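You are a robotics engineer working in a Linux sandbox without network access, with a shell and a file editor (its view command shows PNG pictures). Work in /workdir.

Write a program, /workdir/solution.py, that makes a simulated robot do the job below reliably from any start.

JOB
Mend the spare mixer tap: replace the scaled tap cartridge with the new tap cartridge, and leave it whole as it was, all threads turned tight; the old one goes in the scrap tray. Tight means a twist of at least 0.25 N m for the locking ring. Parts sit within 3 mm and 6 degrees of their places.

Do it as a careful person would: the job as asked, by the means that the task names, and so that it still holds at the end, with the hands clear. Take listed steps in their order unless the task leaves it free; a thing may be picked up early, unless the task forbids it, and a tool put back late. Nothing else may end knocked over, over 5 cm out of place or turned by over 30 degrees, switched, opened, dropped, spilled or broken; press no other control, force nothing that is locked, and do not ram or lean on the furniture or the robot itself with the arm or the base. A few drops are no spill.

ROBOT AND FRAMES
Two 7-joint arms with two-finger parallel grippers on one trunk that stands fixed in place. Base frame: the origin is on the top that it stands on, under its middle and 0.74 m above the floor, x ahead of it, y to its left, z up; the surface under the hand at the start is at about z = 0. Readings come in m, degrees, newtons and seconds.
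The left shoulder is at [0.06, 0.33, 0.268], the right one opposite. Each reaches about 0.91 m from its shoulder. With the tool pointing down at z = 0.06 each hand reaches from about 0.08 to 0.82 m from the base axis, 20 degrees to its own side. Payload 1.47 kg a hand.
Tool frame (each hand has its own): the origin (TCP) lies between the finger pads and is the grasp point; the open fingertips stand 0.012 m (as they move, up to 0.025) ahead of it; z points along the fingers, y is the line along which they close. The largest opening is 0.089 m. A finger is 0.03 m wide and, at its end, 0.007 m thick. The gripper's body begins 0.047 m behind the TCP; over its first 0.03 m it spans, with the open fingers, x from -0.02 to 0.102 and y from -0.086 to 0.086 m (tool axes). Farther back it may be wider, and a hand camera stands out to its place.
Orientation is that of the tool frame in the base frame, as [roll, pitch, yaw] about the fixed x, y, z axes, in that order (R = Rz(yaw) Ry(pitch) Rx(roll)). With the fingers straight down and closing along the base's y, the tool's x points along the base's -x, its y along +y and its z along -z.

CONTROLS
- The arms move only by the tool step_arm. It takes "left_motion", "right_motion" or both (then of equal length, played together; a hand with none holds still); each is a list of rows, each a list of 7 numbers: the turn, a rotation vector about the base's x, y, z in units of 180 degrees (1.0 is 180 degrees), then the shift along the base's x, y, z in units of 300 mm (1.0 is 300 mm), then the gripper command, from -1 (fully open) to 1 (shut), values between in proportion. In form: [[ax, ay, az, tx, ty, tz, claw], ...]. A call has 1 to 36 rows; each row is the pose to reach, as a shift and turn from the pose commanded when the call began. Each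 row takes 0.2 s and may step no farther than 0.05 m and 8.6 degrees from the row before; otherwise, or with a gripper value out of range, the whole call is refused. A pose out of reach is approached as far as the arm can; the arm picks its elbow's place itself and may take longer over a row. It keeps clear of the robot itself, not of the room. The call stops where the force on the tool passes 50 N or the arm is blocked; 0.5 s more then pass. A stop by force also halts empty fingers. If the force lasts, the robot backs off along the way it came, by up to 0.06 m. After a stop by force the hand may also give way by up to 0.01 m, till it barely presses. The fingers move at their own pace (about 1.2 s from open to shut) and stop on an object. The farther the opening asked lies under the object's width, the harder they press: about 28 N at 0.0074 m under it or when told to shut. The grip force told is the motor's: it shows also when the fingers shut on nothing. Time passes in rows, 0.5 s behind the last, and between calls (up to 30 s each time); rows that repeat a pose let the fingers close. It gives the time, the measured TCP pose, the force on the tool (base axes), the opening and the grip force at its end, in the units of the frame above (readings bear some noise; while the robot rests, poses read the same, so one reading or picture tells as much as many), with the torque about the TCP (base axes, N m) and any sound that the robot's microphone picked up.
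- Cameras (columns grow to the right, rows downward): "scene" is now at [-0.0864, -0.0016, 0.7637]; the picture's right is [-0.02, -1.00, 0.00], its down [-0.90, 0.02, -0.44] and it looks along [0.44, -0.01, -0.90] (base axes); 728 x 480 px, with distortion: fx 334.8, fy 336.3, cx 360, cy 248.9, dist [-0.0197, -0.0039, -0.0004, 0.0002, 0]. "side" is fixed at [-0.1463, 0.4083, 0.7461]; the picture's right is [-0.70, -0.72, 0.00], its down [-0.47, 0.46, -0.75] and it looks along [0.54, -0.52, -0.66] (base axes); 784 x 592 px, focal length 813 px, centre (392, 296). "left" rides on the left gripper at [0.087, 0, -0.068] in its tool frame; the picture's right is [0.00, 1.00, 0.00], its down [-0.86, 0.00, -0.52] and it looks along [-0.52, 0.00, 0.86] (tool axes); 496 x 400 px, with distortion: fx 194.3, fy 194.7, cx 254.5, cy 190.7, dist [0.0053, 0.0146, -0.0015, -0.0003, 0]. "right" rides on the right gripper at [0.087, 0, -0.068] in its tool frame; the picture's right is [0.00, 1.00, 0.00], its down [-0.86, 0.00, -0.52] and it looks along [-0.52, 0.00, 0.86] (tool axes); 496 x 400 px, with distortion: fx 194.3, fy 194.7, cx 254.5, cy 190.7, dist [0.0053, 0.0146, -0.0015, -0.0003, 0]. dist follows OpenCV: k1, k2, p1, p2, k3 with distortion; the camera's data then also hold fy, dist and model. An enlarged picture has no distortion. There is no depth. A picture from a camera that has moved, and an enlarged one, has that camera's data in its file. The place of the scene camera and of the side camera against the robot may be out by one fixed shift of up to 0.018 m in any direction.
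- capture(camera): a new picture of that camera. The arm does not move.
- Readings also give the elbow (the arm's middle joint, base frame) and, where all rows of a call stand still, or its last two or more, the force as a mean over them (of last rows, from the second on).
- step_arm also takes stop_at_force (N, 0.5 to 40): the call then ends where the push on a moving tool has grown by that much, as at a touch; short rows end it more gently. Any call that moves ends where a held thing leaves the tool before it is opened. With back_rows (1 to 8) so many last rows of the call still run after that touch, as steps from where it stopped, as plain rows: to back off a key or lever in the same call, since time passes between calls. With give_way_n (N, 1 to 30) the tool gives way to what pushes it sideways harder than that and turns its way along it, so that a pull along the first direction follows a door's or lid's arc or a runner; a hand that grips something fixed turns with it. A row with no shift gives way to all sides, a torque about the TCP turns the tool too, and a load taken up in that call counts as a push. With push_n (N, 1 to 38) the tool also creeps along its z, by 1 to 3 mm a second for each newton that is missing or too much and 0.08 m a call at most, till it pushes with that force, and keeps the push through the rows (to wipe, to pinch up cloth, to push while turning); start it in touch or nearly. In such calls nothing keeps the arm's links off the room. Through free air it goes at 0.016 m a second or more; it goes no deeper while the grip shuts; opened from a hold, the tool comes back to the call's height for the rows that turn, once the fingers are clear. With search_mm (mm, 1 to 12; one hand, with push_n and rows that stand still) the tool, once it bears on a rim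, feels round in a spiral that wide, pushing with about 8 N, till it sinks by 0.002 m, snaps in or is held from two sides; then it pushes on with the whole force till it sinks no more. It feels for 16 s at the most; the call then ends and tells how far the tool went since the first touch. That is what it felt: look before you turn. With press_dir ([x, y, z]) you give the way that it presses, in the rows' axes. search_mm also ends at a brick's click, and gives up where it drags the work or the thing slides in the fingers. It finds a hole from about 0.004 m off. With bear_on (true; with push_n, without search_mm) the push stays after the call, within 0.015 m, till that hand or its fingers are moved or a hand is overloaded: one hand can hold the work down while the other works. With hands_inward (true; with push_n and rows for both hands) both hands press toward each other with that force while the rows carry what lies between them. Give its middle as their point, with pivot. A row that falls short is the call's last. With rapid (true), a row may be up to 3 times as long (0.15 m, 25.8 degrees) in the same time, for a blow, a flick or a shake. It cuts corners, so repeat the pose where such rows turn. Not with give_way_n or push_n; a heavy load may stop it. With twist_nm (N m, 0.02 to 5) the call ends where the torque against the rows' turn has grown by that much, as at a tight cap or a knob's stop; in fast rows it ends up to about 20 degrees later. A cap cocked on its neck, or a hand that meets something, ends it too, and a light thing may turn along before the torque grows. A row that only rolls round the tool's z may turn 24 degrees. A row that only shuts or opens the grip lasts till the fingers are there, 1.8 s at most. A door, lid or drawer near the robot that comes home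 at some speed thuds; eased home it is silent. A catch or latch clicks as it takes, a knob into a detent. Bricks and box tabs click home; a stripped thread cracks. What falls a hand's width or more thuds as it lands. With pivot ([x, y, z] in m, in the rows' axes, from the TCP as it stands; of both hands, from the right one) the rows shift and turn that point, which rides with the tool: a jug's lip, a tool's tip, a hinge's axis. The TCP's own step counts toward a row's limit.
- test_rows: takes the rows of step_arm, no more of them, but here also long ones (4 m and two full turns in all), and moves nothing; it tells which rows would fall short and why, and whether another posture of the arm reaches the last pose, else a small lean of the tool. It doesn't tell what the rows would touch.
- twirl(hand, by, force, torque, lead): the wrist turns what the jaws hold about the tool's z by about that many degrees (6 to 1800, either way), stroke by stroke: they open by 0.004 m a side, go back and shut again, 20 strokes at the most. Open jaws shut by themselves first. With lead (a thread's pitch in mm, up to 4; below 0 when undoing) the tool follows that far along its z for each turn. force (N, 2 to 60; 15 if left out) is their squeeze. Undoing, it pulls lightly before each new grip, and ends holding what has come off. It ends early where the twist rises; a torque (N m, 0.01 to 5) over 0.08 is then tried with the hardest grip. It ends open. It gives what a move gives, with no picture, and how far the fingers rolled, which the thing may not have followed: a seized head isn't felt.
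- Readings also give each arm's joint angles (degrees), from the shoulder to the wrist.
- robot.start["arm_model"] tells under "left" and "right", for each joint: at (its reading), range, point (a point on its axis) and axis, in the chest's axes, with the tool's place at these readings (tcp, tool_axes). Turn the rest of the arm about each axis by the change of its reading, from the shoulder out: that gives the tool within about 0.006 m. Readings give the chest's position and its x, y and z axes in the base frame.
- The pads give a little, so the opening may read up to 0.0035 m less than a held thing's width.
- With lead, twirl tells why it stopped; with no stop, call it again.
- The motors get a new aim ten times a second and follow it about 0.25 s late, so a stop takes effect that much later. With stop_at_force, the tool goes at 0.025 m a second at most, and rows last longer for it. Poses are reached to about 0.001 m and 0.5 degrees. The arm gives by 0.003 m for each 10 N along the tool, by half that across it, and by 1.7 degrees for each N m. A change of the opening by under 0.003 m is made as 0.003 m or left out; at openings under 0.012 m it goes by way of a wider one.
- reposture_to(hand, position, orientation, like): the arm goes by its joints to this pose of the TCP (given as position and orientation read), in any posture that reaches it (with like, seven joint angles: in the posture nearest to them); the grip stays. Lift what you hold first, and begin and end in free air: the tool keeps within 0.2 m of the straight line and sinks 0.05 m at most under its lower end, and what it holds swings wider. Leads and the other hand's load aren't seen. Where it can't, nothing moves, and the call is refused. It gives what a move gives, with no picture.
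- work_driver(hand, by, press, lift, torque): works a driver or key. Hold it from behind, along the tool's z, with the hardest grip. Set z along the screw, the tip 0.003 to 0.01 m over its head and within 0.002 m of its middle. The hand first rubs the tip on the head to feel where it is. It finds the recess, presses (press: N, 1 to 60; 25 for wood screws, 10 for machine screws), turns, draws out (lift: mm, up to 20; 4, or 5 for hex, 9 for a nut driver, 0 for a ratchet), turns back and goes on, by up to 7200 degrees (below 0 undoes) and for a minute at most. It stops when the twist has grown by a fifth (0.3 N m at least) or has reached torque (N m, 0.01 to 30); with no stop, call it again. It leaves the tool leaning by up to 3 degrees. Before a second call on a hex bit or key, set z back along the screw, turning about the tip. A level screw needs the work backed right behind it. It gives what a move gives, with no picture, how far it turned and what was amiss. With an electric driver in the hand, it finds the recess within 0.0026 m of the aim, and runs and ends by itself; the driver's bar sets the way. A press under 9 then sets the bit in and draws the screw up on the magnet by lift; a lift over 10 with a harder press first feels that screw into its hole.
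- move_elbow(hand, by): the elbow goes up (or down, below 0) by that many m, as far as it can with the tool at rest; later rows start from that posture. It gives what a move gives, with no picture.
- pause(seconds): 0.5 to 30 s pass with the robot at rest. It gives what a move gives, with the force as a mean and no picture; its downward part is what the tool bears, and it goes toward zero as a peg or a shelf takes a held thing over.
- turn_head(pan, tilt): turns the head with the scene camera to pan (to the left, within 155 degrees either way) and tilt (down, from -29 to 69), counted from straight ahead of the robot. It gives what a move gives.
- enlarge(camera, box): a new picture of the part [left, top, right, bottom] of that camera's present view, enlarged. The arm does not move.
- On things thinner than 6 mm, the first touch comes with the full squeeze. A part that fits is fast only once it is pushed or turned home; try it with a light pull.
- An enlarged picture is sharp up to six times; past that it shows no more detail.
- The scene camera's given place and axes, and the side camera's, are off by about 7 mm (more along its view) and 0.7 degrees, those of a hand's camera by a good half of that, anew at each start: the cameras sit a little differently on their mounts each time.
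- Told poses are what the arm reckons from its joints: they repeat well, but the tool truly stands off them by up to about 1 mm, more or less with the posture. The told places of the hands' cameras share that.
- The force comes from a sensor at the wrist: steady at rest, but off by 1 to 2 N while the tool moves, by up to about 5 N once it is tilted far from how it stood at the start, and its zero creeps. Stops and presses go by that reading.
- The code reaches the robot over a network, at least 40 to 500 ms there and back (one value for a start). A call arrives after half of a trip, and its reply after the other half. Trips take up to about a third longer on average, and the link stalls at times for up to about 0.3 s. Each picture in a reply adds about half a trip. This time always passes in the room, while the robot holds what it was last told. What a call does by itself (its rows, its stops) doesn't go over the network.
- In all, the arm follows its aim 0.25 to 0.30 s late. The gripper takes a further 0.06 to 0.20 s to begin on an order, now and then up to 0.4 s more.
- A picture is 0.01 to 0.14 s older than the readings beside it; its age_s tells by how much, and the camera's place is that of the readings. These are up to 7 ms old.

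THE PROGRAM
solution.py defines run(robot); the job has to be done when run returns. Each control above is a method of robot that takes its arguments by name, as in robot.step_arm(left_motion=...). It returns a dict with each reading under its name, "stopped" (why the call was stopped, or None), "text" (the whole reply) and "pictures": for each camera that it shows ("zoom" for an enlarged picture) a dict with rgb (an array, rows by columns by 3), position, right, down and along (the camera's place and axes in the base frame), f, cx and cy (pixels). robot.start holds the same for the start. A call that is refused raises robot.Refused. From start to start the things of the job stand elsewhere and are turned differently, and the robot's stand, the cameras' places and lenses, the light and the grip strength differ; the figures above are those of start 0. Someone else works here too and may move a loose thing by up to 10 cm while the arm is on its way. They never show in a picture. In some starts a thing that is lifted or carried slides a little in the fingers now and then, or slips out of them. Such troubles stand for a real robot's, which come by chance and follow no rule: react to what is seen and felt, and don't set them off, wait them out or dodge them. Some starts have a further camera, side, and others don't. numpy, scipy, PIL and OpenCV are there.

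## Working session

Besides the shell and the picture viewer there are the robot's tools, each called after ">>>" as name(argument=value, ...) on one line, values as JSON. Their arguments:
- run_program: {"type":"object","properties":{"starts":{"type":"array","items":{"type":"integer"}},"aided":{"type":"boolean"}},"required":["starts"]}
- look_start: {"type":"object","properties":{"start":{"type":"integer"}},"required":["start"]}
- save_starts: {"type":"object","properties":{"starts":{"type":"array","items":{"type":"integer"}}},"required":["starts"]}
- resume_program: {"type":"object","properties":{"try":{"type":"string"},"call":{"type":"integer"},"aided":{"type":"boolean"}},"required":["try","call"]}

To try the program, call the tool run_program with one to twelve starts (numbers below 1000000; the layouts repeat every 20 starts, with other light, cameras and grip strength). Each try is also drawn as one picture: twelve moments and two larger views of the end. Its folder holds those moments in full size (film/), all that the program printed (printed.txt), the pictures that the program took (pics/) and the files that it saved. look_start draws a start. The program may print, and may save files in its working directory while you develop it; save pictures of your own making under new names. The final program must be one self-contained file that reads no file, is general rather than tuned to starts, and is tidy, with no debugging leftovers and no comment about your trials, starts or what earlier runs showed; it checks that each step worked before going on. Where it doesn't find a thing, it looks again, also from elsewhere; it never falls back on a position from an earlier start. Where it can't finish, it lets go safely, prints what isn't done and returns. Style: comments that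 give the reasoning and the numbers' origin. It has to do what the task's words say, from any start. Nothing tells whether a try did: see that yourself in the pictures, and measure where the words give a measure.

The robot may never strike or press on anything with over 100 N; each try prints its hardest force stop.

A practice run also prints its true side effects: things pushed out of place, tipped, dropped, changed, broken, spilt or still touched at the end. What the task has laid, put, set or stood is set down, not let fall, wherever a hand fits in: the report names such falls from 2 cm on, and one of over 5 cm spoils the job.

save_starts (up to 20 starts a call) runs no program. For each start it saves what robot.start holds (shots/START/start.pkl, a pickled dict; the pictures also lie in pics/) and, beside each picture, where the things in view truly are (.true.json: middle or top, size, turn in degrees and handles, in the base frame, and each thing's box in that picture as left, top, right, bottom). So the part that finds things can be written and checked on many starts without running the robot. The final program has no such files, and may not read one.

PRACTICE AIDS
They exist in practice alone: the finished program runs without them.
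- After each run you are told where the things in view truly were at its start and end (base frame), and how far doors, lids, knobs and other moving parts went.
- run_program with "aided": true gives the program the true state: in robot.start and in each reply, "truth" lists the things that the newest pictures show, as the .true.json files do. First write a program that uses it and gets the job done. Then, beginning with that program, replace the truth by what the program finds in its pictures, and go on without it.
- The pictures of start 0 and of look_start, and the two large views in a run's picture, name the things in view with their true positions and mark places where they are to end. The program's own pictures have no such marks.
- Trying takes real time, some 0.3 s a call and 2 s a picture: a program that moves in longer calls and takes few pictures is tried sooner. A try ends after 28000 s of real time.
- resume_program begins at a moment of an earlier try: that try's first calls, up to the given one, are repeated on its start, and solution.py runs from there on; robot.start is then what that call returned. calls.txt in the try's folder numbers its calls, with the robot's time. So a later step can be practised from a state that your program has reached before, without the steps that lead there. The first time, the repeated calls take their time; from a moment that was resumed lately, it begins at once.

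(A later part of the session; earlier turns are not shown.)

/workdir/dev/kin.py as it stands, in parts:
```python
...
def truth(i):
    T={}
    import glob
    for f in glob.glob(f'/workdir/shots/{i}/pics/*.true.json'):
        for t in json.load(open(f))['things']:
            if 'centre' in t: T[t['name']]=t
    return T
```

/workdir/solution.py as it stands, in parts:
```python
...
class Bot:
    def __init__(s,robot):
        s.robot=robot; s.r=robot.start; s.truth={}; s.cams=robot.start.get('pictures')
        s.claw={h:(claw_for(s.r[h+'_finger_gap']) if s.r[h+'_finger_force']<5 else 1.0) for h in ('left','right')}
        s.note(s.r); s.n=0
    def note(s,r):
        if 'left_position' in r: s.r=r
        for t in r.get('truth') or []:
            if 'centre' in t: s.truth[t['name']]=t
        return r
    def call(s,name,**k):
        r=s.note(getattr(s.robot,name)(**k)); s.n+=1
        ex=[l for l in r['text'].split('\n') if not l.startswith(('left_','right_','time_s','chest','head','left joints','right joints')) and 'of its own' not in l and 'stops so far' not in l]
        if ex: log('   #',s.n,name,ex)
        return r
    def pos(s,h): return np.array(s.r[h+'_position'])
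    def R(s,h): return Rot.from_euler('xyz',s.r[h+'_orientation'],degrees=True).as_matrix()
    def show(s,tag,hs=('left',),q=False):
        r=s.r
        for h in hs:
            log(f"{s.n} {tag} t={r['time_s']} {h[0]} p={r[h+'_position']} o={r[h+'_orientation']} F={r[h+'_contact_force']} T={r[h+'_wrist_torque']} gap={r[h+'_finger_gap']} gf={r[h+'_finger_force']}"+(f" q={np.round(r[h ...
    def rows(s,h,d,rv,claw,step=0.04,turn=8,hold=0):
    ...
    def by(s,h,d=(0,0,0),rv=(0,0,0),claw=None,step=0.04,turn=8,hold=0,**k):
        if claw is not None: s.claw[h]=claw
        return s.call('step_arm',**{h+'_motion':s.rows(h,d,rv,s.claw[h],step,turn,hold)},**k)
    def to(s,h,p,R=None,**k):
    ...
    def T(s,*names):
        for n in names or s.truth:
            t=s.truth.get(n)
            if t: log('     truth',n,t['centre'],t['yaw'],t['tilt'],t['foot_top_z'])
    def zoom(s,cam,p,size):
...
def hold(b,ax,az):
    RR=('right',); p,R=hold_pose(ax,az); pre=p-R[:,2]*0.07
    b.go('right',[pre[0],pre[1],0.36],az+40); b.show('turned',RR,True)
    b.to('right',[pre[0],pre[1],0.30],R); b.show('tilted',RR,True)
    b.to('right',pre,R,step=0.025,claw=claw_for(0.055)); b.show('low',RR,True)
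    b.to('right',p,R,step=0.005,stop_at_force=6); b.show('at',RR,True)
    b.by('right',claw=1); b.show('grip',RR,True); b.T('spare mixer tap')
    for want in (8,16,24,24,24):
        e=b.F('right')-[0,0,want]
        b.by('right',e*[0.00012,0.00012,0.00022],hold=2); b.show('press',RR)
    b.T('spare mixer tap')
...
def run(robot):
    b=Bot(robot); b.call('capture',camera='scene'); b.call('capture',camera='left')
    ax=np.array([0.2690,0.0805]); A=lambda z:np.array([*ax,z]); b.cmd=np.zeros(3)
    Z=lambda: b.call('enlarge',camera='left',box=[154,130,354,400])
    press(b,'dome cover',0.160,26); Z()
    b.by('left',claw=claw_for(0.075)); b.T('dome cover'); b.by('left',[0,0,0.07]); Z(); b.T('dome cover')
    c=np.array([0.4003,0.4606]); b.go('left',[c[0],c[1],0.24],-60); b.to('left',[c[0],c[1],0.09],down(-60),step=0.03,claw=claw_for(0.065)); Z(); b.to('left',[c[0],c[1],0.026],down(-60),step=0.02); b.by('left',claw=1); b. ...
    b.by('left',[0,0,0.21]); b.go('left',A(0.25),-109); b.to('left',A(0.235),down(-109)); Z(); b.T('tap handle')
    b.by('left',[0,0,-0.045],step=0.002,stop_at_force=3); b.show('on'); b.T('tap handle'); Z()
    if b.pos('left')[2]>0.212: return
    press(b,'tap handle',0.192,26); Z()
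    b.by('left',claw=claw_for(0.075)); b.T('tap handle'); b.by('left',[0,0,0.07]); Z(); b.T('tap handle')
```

```bash
mkdir -p /workdir/dev/v1 && cd /workdir/dev/v1 && cat > mech.py <<'E'
import numpy as np, cv2, pickle
from scipy.spatial.transform import Rotation
LOG=open('log.txt','w')
def log(*a): print(*a,file=LOG,flush=True)
UP=np.array([0,0,1.0])
SHOULDER={'left':np.array([0.06,0.33]),'right':np.array([0.06,-0.33])}
class Failed(Exception): pass
def wrap(a): return (a+180)%360-180
def heading(az): return np.array([np.cos(np.radians(az)),np.sin(np.radians(az)),0])
def bearing(v): return float(np.degrees(np.arctan2(v[1],v[0])))
def turn(axis,deg): return Rotation.from_rotvec(np.radians(deg)*np.asarray(axis,float)).as_matrix()
def down(az): return np.column_stack([heading(az),heading(az-90),-UP])
def at(xy,z): return np.array([xy[0],xy[1],z])
class Rig:
    def __init__(s,robot):
        s.robot=robot; s.now=robot.start; s.heard=[]; s.truth={}; s.n=0; s.shots=[]
        s.left=Hand(s,'left'); s.right=Hand(s,'right'); s.note(robot.start)
    def note(s,r):
        for t in r.get('truth') or []:
            if 'centre' in t: s.truth[t['name']]=t
    def call(s,name,**k):
        r=getattr(s.robot,name)(**k); s.n+=1
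        if 'left_position' in r: s.now=r
        s.note(r)
        ex=[l[:110] for l in r['text'].split('\n') if not l.startswith(('left_','right_','time_s','chest','head','left joints','right joints')) and 'of its own' not in l and 'stops so far' not in l and l!='taken']
        if ex: log('   #',s.n,name,ex)
        s.heard+=[l for l in r['text'].split('\n') if l.startswith('heard')]
        return r
    def show(s,tag,hs=('left',),q=False):
        r=s.now
        for h in hs:
            log(f"{s.n} {tag} t={r['time_s']} {h[0]} p={r[h+'_position']} o={r[h+'_orientation']} F={r[h+'_contact_force']} T={r[h+'_wrist_torque']} gap={r[h+'_finger_gap']} gf={r[h+'_finger_force']}"+(f" q={np.round(r[h+'_joint angles']).astype(int).tolist()}" if q else ''))
    def T(s,*names):
        for n in names or s.truth:
            t=s.truth.get(n)
            if t: log('     truth',n,t['centre'],t['yaw'],t['tilt'],t['foot_top_z'])
    def keep(s,tag,pic):
        i=len(s.shots); c={k:v for k,v in pic.items() if k!='rgb'}
        c.update(tag=tag,file=f'k{i:03d}_{tag}.png',pos=s.left.pos,rot=s.left.rot,gap=s.left.gap,truth=dict(s.truth),call=s.n)
        cv2.imwrite(c['file'],pic['rgb'][:,:,::-1]); s.shots.append(c); pickle.dump(s.shots,open('shots.pkl','wb'))
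    def shot(s,cam,tag):
        pic=s.call('capture',camera=cam)['pictures'][cam]; s.keep(tag,pic); return pic
    def zoom(s,p,size,tag):
        c=s.robot.start['pictures']['left']; R=s.left.rot
        d=R.T@(np.array(p)-s.left.pos)-[0.087,0,-0.068]; z=d@[-0.5185,0,0.855]
        u=c['cx']+c['f']*d[1]/z; v=c['cy']+c['f']*(d@[-0.855,0,-0.5185])/z; h=max(c['f']*size/2/z,34); w=h*1.24
        box=[int(max(0,u-w)),int(max(0,v-h)),int(min(496,u+w)),int(min(400,v+h))]
        pic=s.call('enlarge',camera='left',box=box)['pictures']['zoom']; s.keep(tag,pic); return pic
class Hand:
    def __init__(s,rig,name): s.rig=rig; s.name=name; s.aim_gap=s.gap if s.read('finger_force')<5 else 0
    def read(s,k): return s.rig.now[f'{s.name}_{k}']
    pos=property(lambda s:np.array(s.read('position')))
    rot=property(lambda s:Rotation.from_euler('xyz',s.read('orientation'),degrees=True).as_matrix())
    force=property(lambda s:np.array(s.read('contact_force')))
    torque=property(lambda s:np.array(s.read('wrist_torque')))
    gap=property(lambda s:s.read('finger_gap'))
    def by(s,shift=(0,0,0),spin=(0,0,0),gap=None,step=0.035,rate=8,rest=0,**stops):
        if gap is not None: s.aim_gap=gap
        claw=float(np.clip(1-2*s.aim_gap/0.089,-1,1))
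        n=max(1,int(np.ceil(max(np.linalg.norm(shift)/step,np.linalg.norm(spin)/rate))))
        end=np.r_[np.array(spin)/180,np.array(shift)/0.3]
        rows=[[*map(float,end*min(k,n)/n),claw] for k in range(1,n+rest+1)]
        return s.rig.call('step_arm',**{s.name+'_motion':rows},**stops)['stopped']
    def to(s,pos,rot,**k):
        return s.by(pos-s.pos,Rotation.from_matrix(rot@s.rot.T).as_rotvec(degrees=True),**k)
    def settle(s,pos,rot):
        for _ in range(3):
            if np.linalg.norm(pos-s.pos)<0.0004 and Rotation.from_matrix(rot@s.rot.T).magnitude()<0.006: break
            s.to(pos,rot,rest=1)
    def fly(s,pos,az,j7=None,**k):
        side=1 if s.name=='left' else -1
        arm=lambda p:bearing(p[:2]-SHOULDER[s.name])
        guess=arm(s.pos)+side*s.read('joint angles')[6]
        a0=guess+wrap(bearing(s.rot[:,0])-guess); a1=arm(pos)+wrap(az-arm(pos)); p0=s.pos
        n=int(abs(a1-a0)//170)+1
        for i in range(1,n+1):
            if s.to(p0+(pos-p0)*i/n,down(a0+(a1-a0)*i/n),**k): raise Failed('stopped in flight')
WIDTH={'handle':0.0435,'dome':0.0548,'ring':0.0476,'old':0.024,'new':0.024}
SEAT={'handle':0.166,'dome':0.134,'ring':0.137,'old':0.112,'new':0.112}
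GRIP={'handle':0.026,'dome':0.0255,'ring':0.0245,'old':0.065,'new':0.065}
HEIGHT={'handle':0.031,'dome':0.028,'ring':0.018,'old':0.076,'new':0.076}
NAME={'handle':'tap handle','dome':'dome cover','ring':'locking ring','old':'scaled tap cartridge','new':'new tap cartridge','tap':'spare mixer tap'}
SAFE=0.25
class Job:
    def __init__(s,robot):
        s.rig=Rig(robot); s.L=s.rig.left; s.R=s.rig.right; s.slots={}
    def where(s,n):
        t=s.rig.truth[NAME[n]]; c=np.array(t['centre'])
        if n=='handle': c=c-0.0335*heading(t['yaw'])
        if n=='tap': c=c-0.0297*heading(t['yaw'])
        return at(c,t['foot_top_z'][0]),t['yaw'],t['tilt']
    def watch(s,n,tag):
        t=s.rig.truth.get(NAME[n])
        if t is None: return
        p,y,tl=s.where(n); q=s.L.rot.T@(p-s.L.pos)
        log(f'   inhand {n} {tag} n={s.rig.n} t={s.rig.now["time_s"]} at {np.round(q*1000,1)} tilt {tl} yaw {wrap(y-bearing(s.L.rot[:,0])):.0f} gap {s.L.gap}')
    def held(s,n,tag):
        s.watch(n,tag)
        if abs(s.L.gap-WIDTH[n])>0.004:
            s.rig.call('pause',seconds=2); s.rig.shot('scene','lost'); s.rig.shot('left','lost'); s.rig.T(); raise Failed(f'LOST {n} {tag}')
    def park(s):
        for h,y in ((s.L,0.45),(s.R,-0.45)):
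            p=at([0.33,y],0.36); h.fly(p,bearing(p[:2]-SHOULDER[h.name])+(-110 if h is s.L else 110),gap=0.089)
        s.rig.show('parked',('left','right'),True)
    def plan_slots(s):
        T=s.rig.truth; pts=[]
        tr=T['parts tray']; lf=T['leaflet']; taken=[(s.where('new')[0][:2],0.095),(s.axis,0.16)]
        g=np.stack(np.meshgrid(np.arange(0.15,0.55,0.005),np.arange(0.1,0.52,0.005)),-1).reshape(-1,2)
        loc=lambda t:np.abs((g-t['centre'][:2])@np.column_stack([heading(t['yaw'])[:2],heading(t['yaw']+90)[:2]]))
        e=loc(tr).max(1); l=loc(lf)-[0.21,0.097]; r=np.linalg.norm(g-SHOULDER['left'],axis=1)
        ok=((e<0.058)|(e>0.145))&(l.max(1)>0.07)&(r>0.265)
        for n in ('ring','dome','handle'):
            k=ok.copy()
            for p,d in taken: k&=np.linalg.norm(g-p,axis=1)>d+(0.0 if n!='handle' else 0.01)
            cost=np.linalg.norm(g-s.axis,axis=1)+0.1*(e>0.1)+1e3*~k; i=cost.argmin()
            if cost[i]>10: raise Failed('no slot')
            s.slots[n]=(g[i],0.004 if e[i]<0.1 else 0.0); taken.append((g[i],0.095))
        log('slots',s.slots)
    def hold(s):
        u=heading(s.az); sp=u*np.cos(0.21)+UP*np.sin(0.21)
        R=turn(-sp,20)@turn(heading(s.az+90),46)@down(s.az)
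        p=at(s.axis,0.087)+u*0.066-R[:,2]*0.008; pre=p-R[:,2]*0.07; h=s.R; RR=('right',)
        h.fly(at(pre,0.36),s.az+10); h.to(at(pre,0.30),R); s.rig.show('tilted',RR,True)
        if h.to(pre,R,step=0.025,gap=0.055): raise Failed('hold low')
        s.rig.show('low',RR,True); s.R0=h.force
        if h.to(p,R,step=0.005,stop_at_force=6): raise Failed('hold in')
        h.settle(p,R); s.rig.show('at',RR,True); s.R0=h.force
        h.by(gap=0); s.rig.show('grip',RR,True); s.rig.T('spare mixer tap')
        if abs(h.gap-0.0228)>0.004: raise Failed('hold gap')
    def bear(s,want):
        h=s.R
        for _ in range(6):
            e=h.force-s.R0-UP*want
            if abs(e[2])<3.5 and np.hypot(*e[:2])<5: break
            h.by(np.clip(e,-12,12)*[0.00013,0.00013,0.00028],rest=2)
        s.rig.show('bear',('right',)); s.rig.T('spare mixer tap')
    def unhold(s):
        s.bear(0); h=s.R; h.by(gap=0.055); h.by(-h.rot[:,2]*0.07,step=0.02); s.rig.show('unhold',('right',))
        h.to(at(h.pos+[0,-0.03,0],0.32),h.rot); h.to(at([0.33,-0.45],0.36),down(s.az+10)); s.rig.T('spare mixer tap')
    def take(s,n,az,seated=False):
        L=s.L; p,y,_=s.where(n); p0=p.copy(); g=p+UP*GRIP[n]; R=down(az)
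        L.fly(at(g,max(SAFE,g[2]+0.065)),az,gap=min(WIDTH[n]+0.026,0.089))
        L.to(g+UP*0.065,R); s.rig.shot('left',n+'_wide'); s.rig.zoom(p+UP*HEIGHT[n]/2,0.11,n+'_look')
        p,y,tl=s.where(n)
        if np.linalg.norm(p-p0)>0.003:
            log('MOVED',n,p0,p,y,tl); s.rig.T()
            if seated: raise Failed('tap moved')
            L.to(at(L.pos,SAFE),R); return s.take(n,y if n=='handle' else az)
        if seated: p=at(s.axis,SEAT[n])
        g=p+UP*GRIP[n]; L.settle(g+UP*0.065,R)
        if L.to(g,R,step=0.005,stop_at_force=6): s.rig.show('bump'); raise Failed('bump '+n)
        L.settle(g,R); s.L0=L.force; s.rig.show('around '+n,q=True)
        L.by(gap=0); s.rig.show('grip '+n); s.held(n,'grip')
        s.rig.zoom(L.pos+UP*(HEIGHT[n]/2-GRIP[n]),0.11,n+'_grip')
    def nudge(s,dz,**k):
        f=s.L.force-s.L0
        s.L.by([*np.clip(f[:2],-8,8)*0.00014,dz],rest=2,**k); return s.L.force-s.L0
    def pull(s,n,way):
        L=s.L; z0=L.pos[2]; s.rig.heard=[]; s.bear(22); peak=0
        for i in range(60):
            f=s.nudge(0.002 if L.pos[2]-z0<0.002 else 0.004); peak=max(peak,-f[2])
            log('  pull',s.rig.n,np.round(L.pos,4),np.round(f,1),np.round(s.R.force-s.R0,1),s.where('tap')[2],s.where(n)[0][2])
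            if L.pos[2]-z0>way and f[2]>-2.5: break
        log('PULL',n,'peak',round(peak,1),s.rig.heard); s.held(n,'pulled')
    def put(s,n,xy,z,az):
        L=s.L; L.to(at(L.pos,SAFE),L.rot,step=0.012); s.held(n,'up')
        s.rig.zoom(L.pos+UP*(HEIGHT[n]/2-GRIP[n]),0.11,n+'_held')
        if n=='old': s.unhold()
        L.fly(at(xy,SAFE),az); s.held(n,'over'); L.to(at(xy,z+GRIP[n]+0.014),down(az),step=0.03); s.held(n,'low')
        L.by(-UP*0.024,step=0.002,stop_at_force=3); s.rig.show('down',q=True); s.held(n,'down')
        L.by(gap=WIDTH[n]+0.018); L.by(UP*0.065,step=0.02); s.rig.zoom(at(xy,z+HEIGHT[n]/2),0.11,n+'_put'); s.rig.T(NAME[n]); L.to(at(L.pos,SAFE),L.rot)
    def slot_az(s,xy): return bearing(xy-SHOULDER['left'])
    def unscrew(s):
        L=s.L; s.bear(8); a0=s.ring_az-120
        for i in range(9):
            z=L.pos[2]
            if L.by(UP*0.001,UP*240): raise Failed('unscrew stopped')
            s.rig.show('unscrewed',q=True); s.rig.show('unscrewed',('right',)); s.watch('ring','stroke')
            if i>=4:
                f0=L.force; z=L.pos[2]; L.by(UP*0.002,rest=2); log('tug',L.force-f0,L.pos[2]-z)
                if L.pos[2]-z>0.0012 and (L.force-f0)[2]>-2.8: return
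                L.by(-UP*0.002)
            L.by(gap=0.062); g=at(s.axis,SEAT['ring']+GRIP['ring']+0.001*min(i+1,6)); L.fly(g,a0); L.settle(g,down(a0)); L.by(gap=0)
        raise Failed('ring stays')
    def bring(s,n,az):
        L=s.L; L.to(at(L.pos,SAFE),L.rot,step=0.02); s.held(n,'up')
        g=at(s.axis,SAFE); L.fly(g,az); s.held(n,'over')
        s.rig.shot('left',n+'_over_wide'); s.rig.zoom(at(s.axis,0.13),0.13,n+'_over_tap'); s.rig.zoom(L.pos+UP*(HEIGHT[n]/2-GRIP[n]),0.11,n+'_over_held')
        p,y,_=s.where('tap')
        if np.linalg.norm(p[:2]-s.axis)>0.002: log('TAP MOVED',p,y); s.axis=p[:2]; s.az=y; g=at(s.axis,SAFE)
        q=s.where(n)[0]-L.pos
        if np.hypot(*q[:2])>0.0015: log('SLID',q); g-=q*[1,1,0]
        L.settle(g,down(az)); s.g=g
    def lower(s,n,z_touch,z_end,most):
        L=s.L; L.to(at(s.g,z_touch+0.004),L.rot,step=0.005,stop_at_force=4); L.by(rest=2); s.L0=L.force; s.rig.heard=[]; peak=0
        for i in range(70):
            f=s.nudge(-0.002 if i<6 or L.pos[2]<z_end+0.005 else -0.003); peak=max(peak,f[2])
            log('  push',s.rig.n,np.round(L.pos,4),np.round(f,1),s.where('tap')[2],s.where(n)[0][2])
            if f[2]>most or L.pos[2]<z_end-0.003: break
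        log('PUSH',n,'peak',round(peak,1),s.rig.heard); s.rig.T(NAME[n])
    def ease(s):
        for _ in range(5):
            f=s.L.force-s.L0
            if np.linalg.norm(f)<4: break
            s.L.by(np.clip(f,-15,15)*[0.00014,0.00014,0.0003],rest=2)
    def screw(s):
        L=s.L; a0=s.ring_az+120
        for i in range(9):
            st=L.by(-UP*0.001,-UP*240,twist_nm=0.2); s.rig.show('screwed',q=True); s.rig.T('locking ring')
            if st: break
            L.by(gap=0.062); g=at(s.axis,SEAT['ring']+GRIP['ring']+0.001*max(5-i,0)); L.fly(g,a0); L.settle(g,down(a0)); s.L0=L.force; T0=L.torque[2]; L.by(gap=0)
        for i in range(10):
            L.by(spin=-UP*2.5,rest=2); T=[L.torque[2]]
            for k in range(2): s.rig.call('pause',seconds=0.5); T.append(L.torque[2])
            log('  tight',s.rig.n,np.round(np.array(T)-T0,2),round(bearing(L.rot[:,0]),1),s.where('ring')[1:],s.where('tap')[1])
            if np.mean(T)-T0>0.45: break
    def leave(s,n):
        s.ease(); s.L.by(gap=WIDTH[n]+0.02); s.L.by(UP*0.065,step=0.02); s.rig.zoom(at(s.axis,SEAT[n]+HEIGHT[n]/2),0.11,n+'_fitted'); s.rig.T(NAME[n],NAME['tap'])
    def press(s,n,gap):
        L=s.L; top=SEAT[n]+HEIGHT[n]+0.0246; L.by(gap=gap); R=down(bearing(L.rot[:,0])); L.to(at(s.axis,top+0.03),R); L.settle(at(s.axis,top+0.03),R); s.L0=L.force
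        L.by(-UP*0.036,step=0.003,stop_at_force=3); s.rig.show('touch',q=True); s.rig.heard=[]
        for i in range(16):
            f=s.nudge(-0.0015); log('  press',s.rig.n,np.round(L.pos,4),np.round(f,1),L.gap,s.where('tap')[2],s.where(n)[0][2])
            if f[2]>38 or s.rig.heard: break
        log('PRESS',n,round(f[2],1),s.rig.heard); s.ease(); L.to(at(s.axis,SAFE),R); s.rig.T(NAME[n])
    def run(s):
        g=s.rig; L=s.L
        s.park(); g.shot('scene','parked'); g.T()
        p,s.az,_=s.where('tap'); s.axis=p[:2]
        base=bearing(s.axis-SHOULDER['left'])
        for da,z in ((-130,0.33),(-130,0.235),(-45,0.27),(45,0.33),(130,0.27)):
            L.fly(at(s.axis,z),base+da); L.by(rest=2)
            if da==-130 and z>0.3: g.shot('left','calib_wide')
            g.zoom(at(s.axis,0.197),0.075,'calib')
        p,az,_=s.where('tap')
        if np.linalg.norm(p[:2]-s.axis)>0.002: log('TAP MOVED',p,az); s.axis=p[:2]; s.az=az
        s.plan_slots(); s.ring_az=base
        L.fly(at(s.axis+[0.03,0.2],0.33),base); s.hold()
        s.take('handle',s.az,True); s.pull('handle',0.004); xy,z=s.slots['handle']
        s.put('handle',xy,z,100)
        s.take('dome',s.az+110,True); s.pull('dome',0.004); xy,z=s.slots['dome']; s.put('dome',xy,z,-90)
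        s.take('ring',s.ring_az-120,True); s.unscrew(); xy,z=s.slots['ring']; s.put('ring',xy,z,-90)
        s.take('old',s.az+110,True); s.pull('old',0.038)
        s.put('old',np.array(g.truth['scrap tray']['centre'][:2]),0.004,-30)
        s.take('new',-120); s.bring('new',s.az+110); s.lower('new',0.148+GRIP['new'],SEAT['new']+GRIP['new'],36); s.leave('new')
        s.take('ring',-90); s.bring('ring',s.ring_az+120); s.lower('ring',0.171+GRIP['ring'],SEAT['ring']+0.006+GRIP['ring'],5); s.screw(); s.leave('ring')
        s.take('dome',-90); s.bring('dome',s.az+110); s.lower('dome',0.156+GRIP['dome'],SEAT['dome']+GRIP['dome'],14); snap=list(g.heard); s.leave('dome')
        if not snap: s.press('dome',0.030)
        s.take('handle',s.where('handle')[1]); s.bring('handle',s.az); s.lower('handle',0.188+GRIP['handle'],SEAT['handle']+GRIP['handle'],22); snap=list(g.heard); s.leave('handle')
        if not snap: s.press('handle',0.014)
        s.park(); g.shot('scene','end'); g.T(); log('DONE')
def run(robot):
    j=Job(robot)
    try: j.run()
    except Failed as e:
        log('FAILED',e); j.rig.show('fail',('left','right'),True); j.rig.T(); print('FAILED',e)
E
cp mech.py /workdir/solution.py; python3 -c "import ast;ast.parse(open('/workdir/solution.py').read())"
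```

```text
(no output)
```

>>> run_program(starts=[0,7,11], aided=true)

```text
start 0: the program ran to its end; ended at 794 s after 486 calls; force stops 0; side effects: none; picture: runs/018_start0/film.png
truly, at the start (base frame, m): spare mixer tap middle [0.246, 0.057, 0.074], turned -90.0 degrees; new tap cartridge middle [0.339, 0.224, 0.042], turned -92.0 degrees; dome cover middle [0.246, 0.087, 0.148], turned -90.0 degrees; tap handle middle [0.246, 0.053, 0.182], turned -90.0 degrees; scrap tray top [0.278, -0.184, 0.004], turned -87.0 degrees; leaflet middle [0.548, 0.03, 0.133], turned -81.0 degrees; parts tray middle [0.286, 0.28, 0.006], turned -92.0 degrees; scrap tray middle [0.278, -0.184, 0.006], turned -87.0 degrees
truly, at the end (base frame, m): spare mixer tap middle [0.245, 0.056, 0.074], turned -90.0 degrees; new tap cartridge middle [0.245, 0.087, 0.15], turned 48.0 degrees; dome cover middle [0.245, 0.086, 0.148], turned -89.0 degrees; tap handle middle [0.245, 0.053, 0.182], turned -90.0 degrees; scaled tap cartridge middle [0.279, -0.184, 0.042], turned -140.0 degrees; scrap tray top [0.278, -0.184, 0.004], turned -87.0 degrees; parts tray middle [0.286, 0.28, 0.006], turned -92.0 degrees; scrap tray middle [0.278, -0.184, 0.006], turned -87.0 degrees

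start 7: the program ran to its end; ended at 787 s after 473 calls; force stops 0; side effects: none; picture: runs/018_start7/film.png
truly, at the start (base frame, m): spare mixer tap middle [0.298, -0.06, 0.074], turned -96.0 degrees; new tap cartridge middle [0.383, 0.115, 0.042], turned -91.0 degrees; dome cover middle [0.301, -0.03, 0.148], turned -96.0 degrees; tap handle middle [0.298, -0.064, 0.182], turned -96.0 degrees; scrap tray top [0.344, -0.321, 0.004], turned -109.0 degrees; scrap tray middle [0.344, -0.321, 0.006], turned -109.0 degrees; parts tray middle [0.329, 0.171, 0.006], turned -91.0 degrees; leaflet middle [0.598, 0.001, 0.133], turned -86.0 degrees
truly, at the end (base frame, m): spare mixer tap middle [0.299, -0.06, 0.074], turned -96.0 degrees; new tap cartridge middle [0.302, -0.031, 0.15], turned 43.0 degrees; dome cover middle [0.302, -0.03, 0.148], turned -96.0 degrees; tap handle middle [0.298, -0.063, 0.182], turned -96.0 degrees; scaled tap cartridge middle [0.345, -0.322, 0.042], turned -140.0 degrees; scrap tray top [0.344, -0.321, 0.004], turned -109.0 degrees; scrap tray middle [0.344, -0.321, 0.006], turned -109.0 degrees

start 11: the program ran to its end; ended at 49 s after 29 calls; force stops 0; side effects: none; picture: runs/018_start11/film.png
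truly, at the start (base frame, m): spare mixer tap middle [0.168, 0.056, 0.074], turned -107.0 degrees; new tap cartridge middle [0.333, 0.225, 0.042], turned -93.0 degrees; dome cover middle [0.177, 0.085, 0.148], turned -107.0 degrees; tap handle middle [0.167, 0.053, 0.182], turned -107.0 degrees; scrap tray top [0.28, -0.212, 0.004], turned -99.0 degrees; leaflet middle [0.549, -0.033, 0.133], turned -82.0 degrees; scrap tray middle [0.28, -0.212, 0.006], turned -99.0 degrees; parts tray middle [0.281, 0.283, 0.006], turned -93.0 degrees
truly, at the end (base frame, m): spare mixer tap middle [0.168, 0.056, 0.074], turned -107.0 degrees; new tap cartridge middle [0.333, 0.225, 0.042], turned -93.0 degrees; dome cover middle [0.177, 0.085, 0.148], turned -107.0 degrees; tap handle middle [0.167, 0.053, 0.182], turned -107.0 degrees; scrap tray top [0.28, -0.212, 0.004], turned -99.0 degrees; scrap tray middle [0.28, -0.212, 0.006], turned -99.0 degrees; parts tray middle [0.281, 0.283, 0.006], turned -93.0 degrees; leaflet middle [0.549, -0.033, 0.133], turned -82.0 degrees
FAILED hold gap
```

```bash
cd /workdir; ls -la --time-style=full-iso runs/018_start0 | head -20; ls -la --time-style=full-iso runs/018_start7/{log.txt,k000*,film.png} runs/018_start11/{log.txt,k000*,film.png}; cut -c1-200 runs/018_start11/log.txt | grep -v truth; grep -E "PULL|PUSH|PRESS|MOVED|SLID|LOST|tight|tug|slots|bear" runs/018_start{0,7}/log.txt | cut -c1-200
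```

```text
total 15952
drwxr-xr-x  4 agent agent    4096 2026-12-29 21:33:49.574671936 +0000 .
drwxr-xr-x 23 agent agent    4096 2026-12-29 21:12:03.186616835 +0000 ..
-rw-r--r--  1 agent agent    9933 1970-01-01 00:00:00.000000000 +0000 calls.txt
drwxr-xr-x  2 agent agent    4096 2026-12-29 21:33:49.542671935 +0000 film
-rw-r--r--  1 agent agent 1435236 1970-01-01 00:00:00.000000000 +0000 film.png
-rw-r--r--  1 agent agent  496965 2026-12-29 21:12:08.482617058 +0000 k000_parked.png
-rw-r--r--  1 agent agent  259741 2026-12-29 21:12:11.840365160 +0000 k001_calib_wide.png
-rw-r--r--  1 agent agent  225986 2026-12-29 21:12:12.246617217 +0000 k002_calib.png
-rw-r--r--  1 agent agent  251458 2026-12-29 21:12:14.658617319 +0000 k003_calib.png
-rw-r--r--  1 agent agent  244705 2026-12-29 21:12:17.962617458 +0000 k004_calib.png
-rw-r--r--  1 agent agent  226636 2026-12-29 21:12:21.038617588 +0000 k005_calib.png
-rw-r--r--  1 agent agent  241101 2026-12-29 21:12:24.277318146 +0000 k006_calib.png
-rw-r--r--  1 agent agent  279314 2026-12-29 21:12:46.975904141 +0000 k007_handle_wide.png
-rw-r--r--  1 agent agent  244951 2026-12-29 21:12:47.658618711 +0000 k008_handle_look.png
-rw-r--r--  1 agent agent  254659 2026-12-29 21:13:11.778619728 +0000 k009_handle_grip.png
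-rw-r--r--  1 agent agent  256386 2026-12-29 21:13:43.030621046 +0000 k010_handle_held.png
-rw-r--r--  1 agent agent  220496 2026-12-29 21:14:15.034622396 +0000 k011_handle_put.png
-rw-r--r--  1 agent agent  267181 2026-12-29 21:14:29.848665231 +0000 k012_dome_wide.png
-rw-r--r--  1 agent agent  246840 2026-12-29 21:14:30.590623052 +0000 k013_dome_look.png
-rw-r--r-- 1 agent agent 1368087 1970-01-01 00:00:00.000000000 +0000 runs/018_start11/film.png
-rw-r--r-- 1 agent agent  462936 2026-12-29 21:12:08.894617076 +0000 runs/018_start11/k000_parked.png
-rw-r--r-- 1 agent agent    3117 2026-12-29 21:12:40.334365880 +0000 runs/018_start11/log.txt
-rw-r--r-- 1 agent agent 1531989 1970-01-01 00:00:00.000000000 +0000 runs/018_start7/film.png
-rw-r--r-- 1 agent agent  519120 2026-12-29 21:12:08.990617080 +0000 runs/018_start7/k000_parked.png
-rw-r--r-- 1 agent agent   23517 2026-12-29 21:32:53.087563428 +0000 runs/018_start7/log.txt
2 parked t=6.9 l p=[0.3302, 0.45, 0.3598] o=[-179.9, 0.2, -86.0] F=[0.2, -0.7, 0.0] T=[0.1, 0.02, -0.01] gap=0.0887 gf=0.0 q=[30, -46, -33, 125, -23, 95, -82]
2 parked t=6.9 r p=[0.3303, -0.4499, 0.3596] o=[-179.9, -0.2, 86.2] F=[-0.6, -0.2, 0.3] T=[0.02, -0.09, -0.01] gap=0.0887 gf=0.1 q=[6, -38, -20, 126, -12, 90, -96]
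slots {'ring': (array([0.335, 0.11 ]), 0.0), 'dome': (array([0.325, 0.32 ]), 0.004), 'handle': (array([0.44 , 0.235]), 0.0)}
23 tilted t=41.6 r p=[0.1545, -0.0373, 0.3006] o=[153.0, 42.0, -130.5] F=[-0.6, 0.4, 0.3] T=[-0.08, -0.06, -0.08] gap=0.0887 gf=0.1 q=[-26, -108, 27, 167, 86, 120, 131]
   # 24 step_arm ["right hand out of reach, approached as far as the arm can: row 3 (row 3: the arm would meet the robot's body; "]
24 low t=44.0 r p=[0.1541, -0.037, 0.2536] o=[153.2, 42.0, -130.4] F=[-0.4, 0.4, 0.3] T=[-0.08, -0.04, -0.06] gap=0.0548 gf=0.1 q=[38, -80, 25, 177, 68, 54, 142]
   # 25 step_arm ["right hand out of reach, approached as far as the arm can: row 1 (row 1: the arm would meet the robot's body; "]
   # 26 step_arm ["right hand out of reach, approached as far as the arm can: row 1 (row 1: the arm would meet the robot's body; "]
   # 27 step_arm ["right hand out of reach, approached as far as the arm can: row 1 (row 1: the arm would meet the robot's body; "]
   # 28 step_arm ["right hand out of reach, approached as far as the arm can: row 1 (row 1: the arm would meet the robot's body; "]
28 at t=47.5 r p=[0.1542, -0.037, 0.2536] o=[153.2, 42.0, -129.9] F=[-0.5, 0.2, 0.5] T=[-0.07, -0.05, -0.06] gap=0.0548 gf=0.1 q=[38, -80, 25, 177, 68, 55, 142]
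29 grip t=49.2 r p=[0.1542, -0.037, 0.2536] o=[153.2, 42.0, -129.9] F=[-0.4, 0.2, 0.8] T=[-0.11, -0.04, -0.05] gap=0.0 gf=23.1 q=[38, -80, 25, 177, 68, 55, 142]
FAILED hold gap
29 fail t=49.2 l p=[0.2066, 0.2846, 0.3298] o=[179.7, 0.3, -64.5] F=[0.3, -0.3, 0.0] T=[0.06, 0.03, -0.01] gap=0.0887 gf=0.1 q=[46, -68, -12, 144, -11, 103, -25]
29 fail t=49.2 r p=[0.1542, -0.037, 0.2536] o=[153.2, 42.0, -129.9] F=[-0.4, 0.2, 0.8] T=[-0.11, -0.04, -0.05] gap=0.0 gf=23.1 q=[38, -80, 25, 177, 68, 55, 142]
runs/018_start0/log.txt:slots {'ring': (array([0.325, 0.32 ]), 0.004), 'dome': (array([0.435, 0.3  ]), 0.0), 'handle': (array([0.31 , 0.425]), 0.0)}
runs/018_start0/log.txt:47 bear t=71.8 r p=[0.2456, 0.0153, 0.0921] o=[152.6, 42.7, -113.2] F=[-1.2, -0.1, 19.5] T=[0.17, 0.17, -0.03] gap=0.0228 gf=27.8
runs/018_start0/log.txt:PULL handle peak 16.5 ['heard: pop']
runs/018_start0/log.txt:77 bear t=115.3 r p=[0.2452, 0.0149, 0.0914] o=[152.3, 43.5, -113.6] F=[-2.1, -2.0, 19.0] T=[0.12, 0.18, 0.0] gap=0.0228 gf=28.0
runs/018_start0/log.txt:PULL dome peak 10.5 ['heard: pop']
runs/018_start0/log.txt:103 bear t=151.1 r p=[0.2452, 0.0148, 0.0906] o=[152.3, 43.7, -113.7] F=[-2.1, -1.7, 7.9] T=[-0.08, 0.11, -0.07] gap=0.0228 gf=27.8
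runs/018_start0/log.txt:tug [ 1.4 -2.  -5.6] 0.0
runs/018_start0/log.txt:tug [-0.1  0.2 -0.2] 0.001799999999999996
runs/018_start0/log.txt:162 bear t=289.2 r p=[0.2451, 0.0154, 0.0895] o=[152.2, 44.5, -113.8] F=[-2.3, -1.5, 19.5] T=[0.07, 0.16, -0.08] gap=0.0228 gf=27.8
runs/018_start0/log.txt:PULL old peak 16.7 []
runs/018_start0/log.txt:177 bear t=307.9 r p=[0.2437, 0.0155, 0.0876] o=[152.6, 43.9, -113.4] F=[1.6, 3.0, 0.0] T=[-0.04, -0.06, -0.02] gap=0.0228 gf=27.8
runs/018_start0/log.txt:PUSH new peak 36.4 []
runs/018_start0/log.txt:PUSH ring peak 7.6 []
runs/018_start0/log.txt:  tight 330 [ 0.01 -0.08  0.1 ] 63.5 (30.0, 0) -90.0
runs/018_start0/log.txt:  tight 333 [ 0.    0.16 -0.11] 61.3 (28.0, 0) -90.0
runs/018_start0/log.txt:  tight 336 [0.08 0.18 0.2 ] 58.9 (25.0, 0) -90.0
runs/018_start0/log.txt:  tight 339 [ 0.37  0.08 -0.01] 56.3 (23.0, 0) -90.0
runs/018_start0/log.txt:  tight 342 [0.3  0.37 0.28] 54.1 (22.0, 0) -90.0
runs/018_start0/log.txt:  tight 345 [0.28 0.22 0.29] 51.5 (20.0, 0) -90.0
runs/018_start0/log.txt:  tight 348 [0.46 0.55 0.44] 49.4 (20.0, 0) -90.0
runs/018_start0/log.txt:PUSH dome peak 18.2 []
runs/018_start0/log.txt:PRESS dome 18.8 ['heard: snap']
runs/018_start0/log.txt:PUSH handle peak 25.0 []
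runs/018_start0/log.txt:PRESS handle 27.5 ['heard: snap']
runs/018_start7/log.txt:slots {'ring': (array([0.285, 0.13 ]), 0.004), 'dome': (array([0.345, 0.205]), 0.004), 'handle': (array([0.325, 0.32 ]), 0.0)}
runs/018_start7/log.txt:45 bear t=73.7 r p=[0.2962, -0.1021, 0.0923] o=[153.5, 42.2, -119.4] F=[-5.0, -0.6, 22.0] T=[-0.19, 0.07, -0.51] gap=0.0233 gf=28.1
runs/018_start7/log.txt:PULL handle peak 15.1 ['heard: pop']
runs/018_start7/log.txt:78 bear t=123.4 r p=[0.296, -0.1023, 0.0916] o=[153.3, 43.0, -119.9] F=[-5.2, -0.8, 21.4] T=[0.04, 0.13, -0.2] gap=0.0228 gf=28.2
runs/018_start7/log.txt:PULL dome peak 7.5 ['heard: pop']
runs/018_start7/log.txt:102 bear t=158.9 r p=[0.2959, -0.1024, 0.0913] o=[153.3, 43.5, -120.1] F=[-2.9, -0.9, 7.1] T=[0.15, 0.15, -0.07] gap=0.0228 gf=27.7
runs/018_start7/log.txt:tug [ 1.9 -0.5 -5.1] 0.0
runs/018_start7/log.txt:tug [ 0.1 -0.1 -0.7] 0.001700000000000007
runs/018_start7/log.txt:165 bear t=305.3 r p=[0.296, -0.1027, 0.0908] o=[153.0, 44.2, -120.4] F=[-3.9, -1.2, 18.6] T=[0.14, 0.09, -0.09] gap=0.0228 gf=27.7
runs/018_start7/log.txt:PULL old peak 11.0 []
runs/018_start7/log.txt:181 bear t=325.4 r p=[0.296, -0.1026, 0.0909] o=[153.3, 43.8, -120.1] F=[2.8, 0.3, 1.4] T=[-0.01, -0.04, 0.01] gap=0.0228 gf=27.6
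runs/018_start7/log.txt:SLID [ 0.0015  0.0003 -0.0649]
runs/018_start7/log.txt:PUSH new peak 39.1 []
runs/018_start7/log.txt:PUSH ring peak 7.6 []
runs/018_start7/log.txt:  tight 328 [ 0.08 -0.11  0.28] -175.0 (-95.0, 0) -96.0
runs/018_start7/log.txt:  tight 331 [ 0.55  0.45 -0.09] -177.2 (-97.0, 0) -96.0
runs/018_start7/log.txt:  tight 334 [0.37 0.45 0.37] -179.6 (-99.0, 0) -96.0
runs/018_start7/log.txt:  tight 337 [0.59 0.54 0.1 ] 178.2 (-100.0, 0) -96.0
runs/018_start7/log.txt:  tight 340 [0.65 0.29 0.37] 175.4 (-101.0, 0) -96.0
runs/018_start7/log.txt:  tight 343 [ 0.51  0.45 -0.06] 172.8 (-101.0, 0) -96.0
runs/018_start7/log.txt:  tight 346 [0.42 0.08 0.27] 170.5 (-101.0, 0) -96.0
runs/018_start7/log.txt:  tight 349 [ 0.39  0.06 -0.15] 167.8 (-101.0, 0) -96.0
runs/018_start7/log.txt:  tight 352 [0.35 0.   0.11] 165.2 (-101.0, 0) -96.0
runs/018_start7/log.txt:  tight 355 [ 0.31  0.18 -0.19] 162.3 (-101.0, 0) -96.0
runs/018_start7/log.txt:PUSH dome peak 14.7 ['heard: snap']
runs/018_start7/log.txt:PUSH handle peak 24.3 []
runs/018_start7/log.txt:PRESS handle 26.5 ['heard: snap']
```

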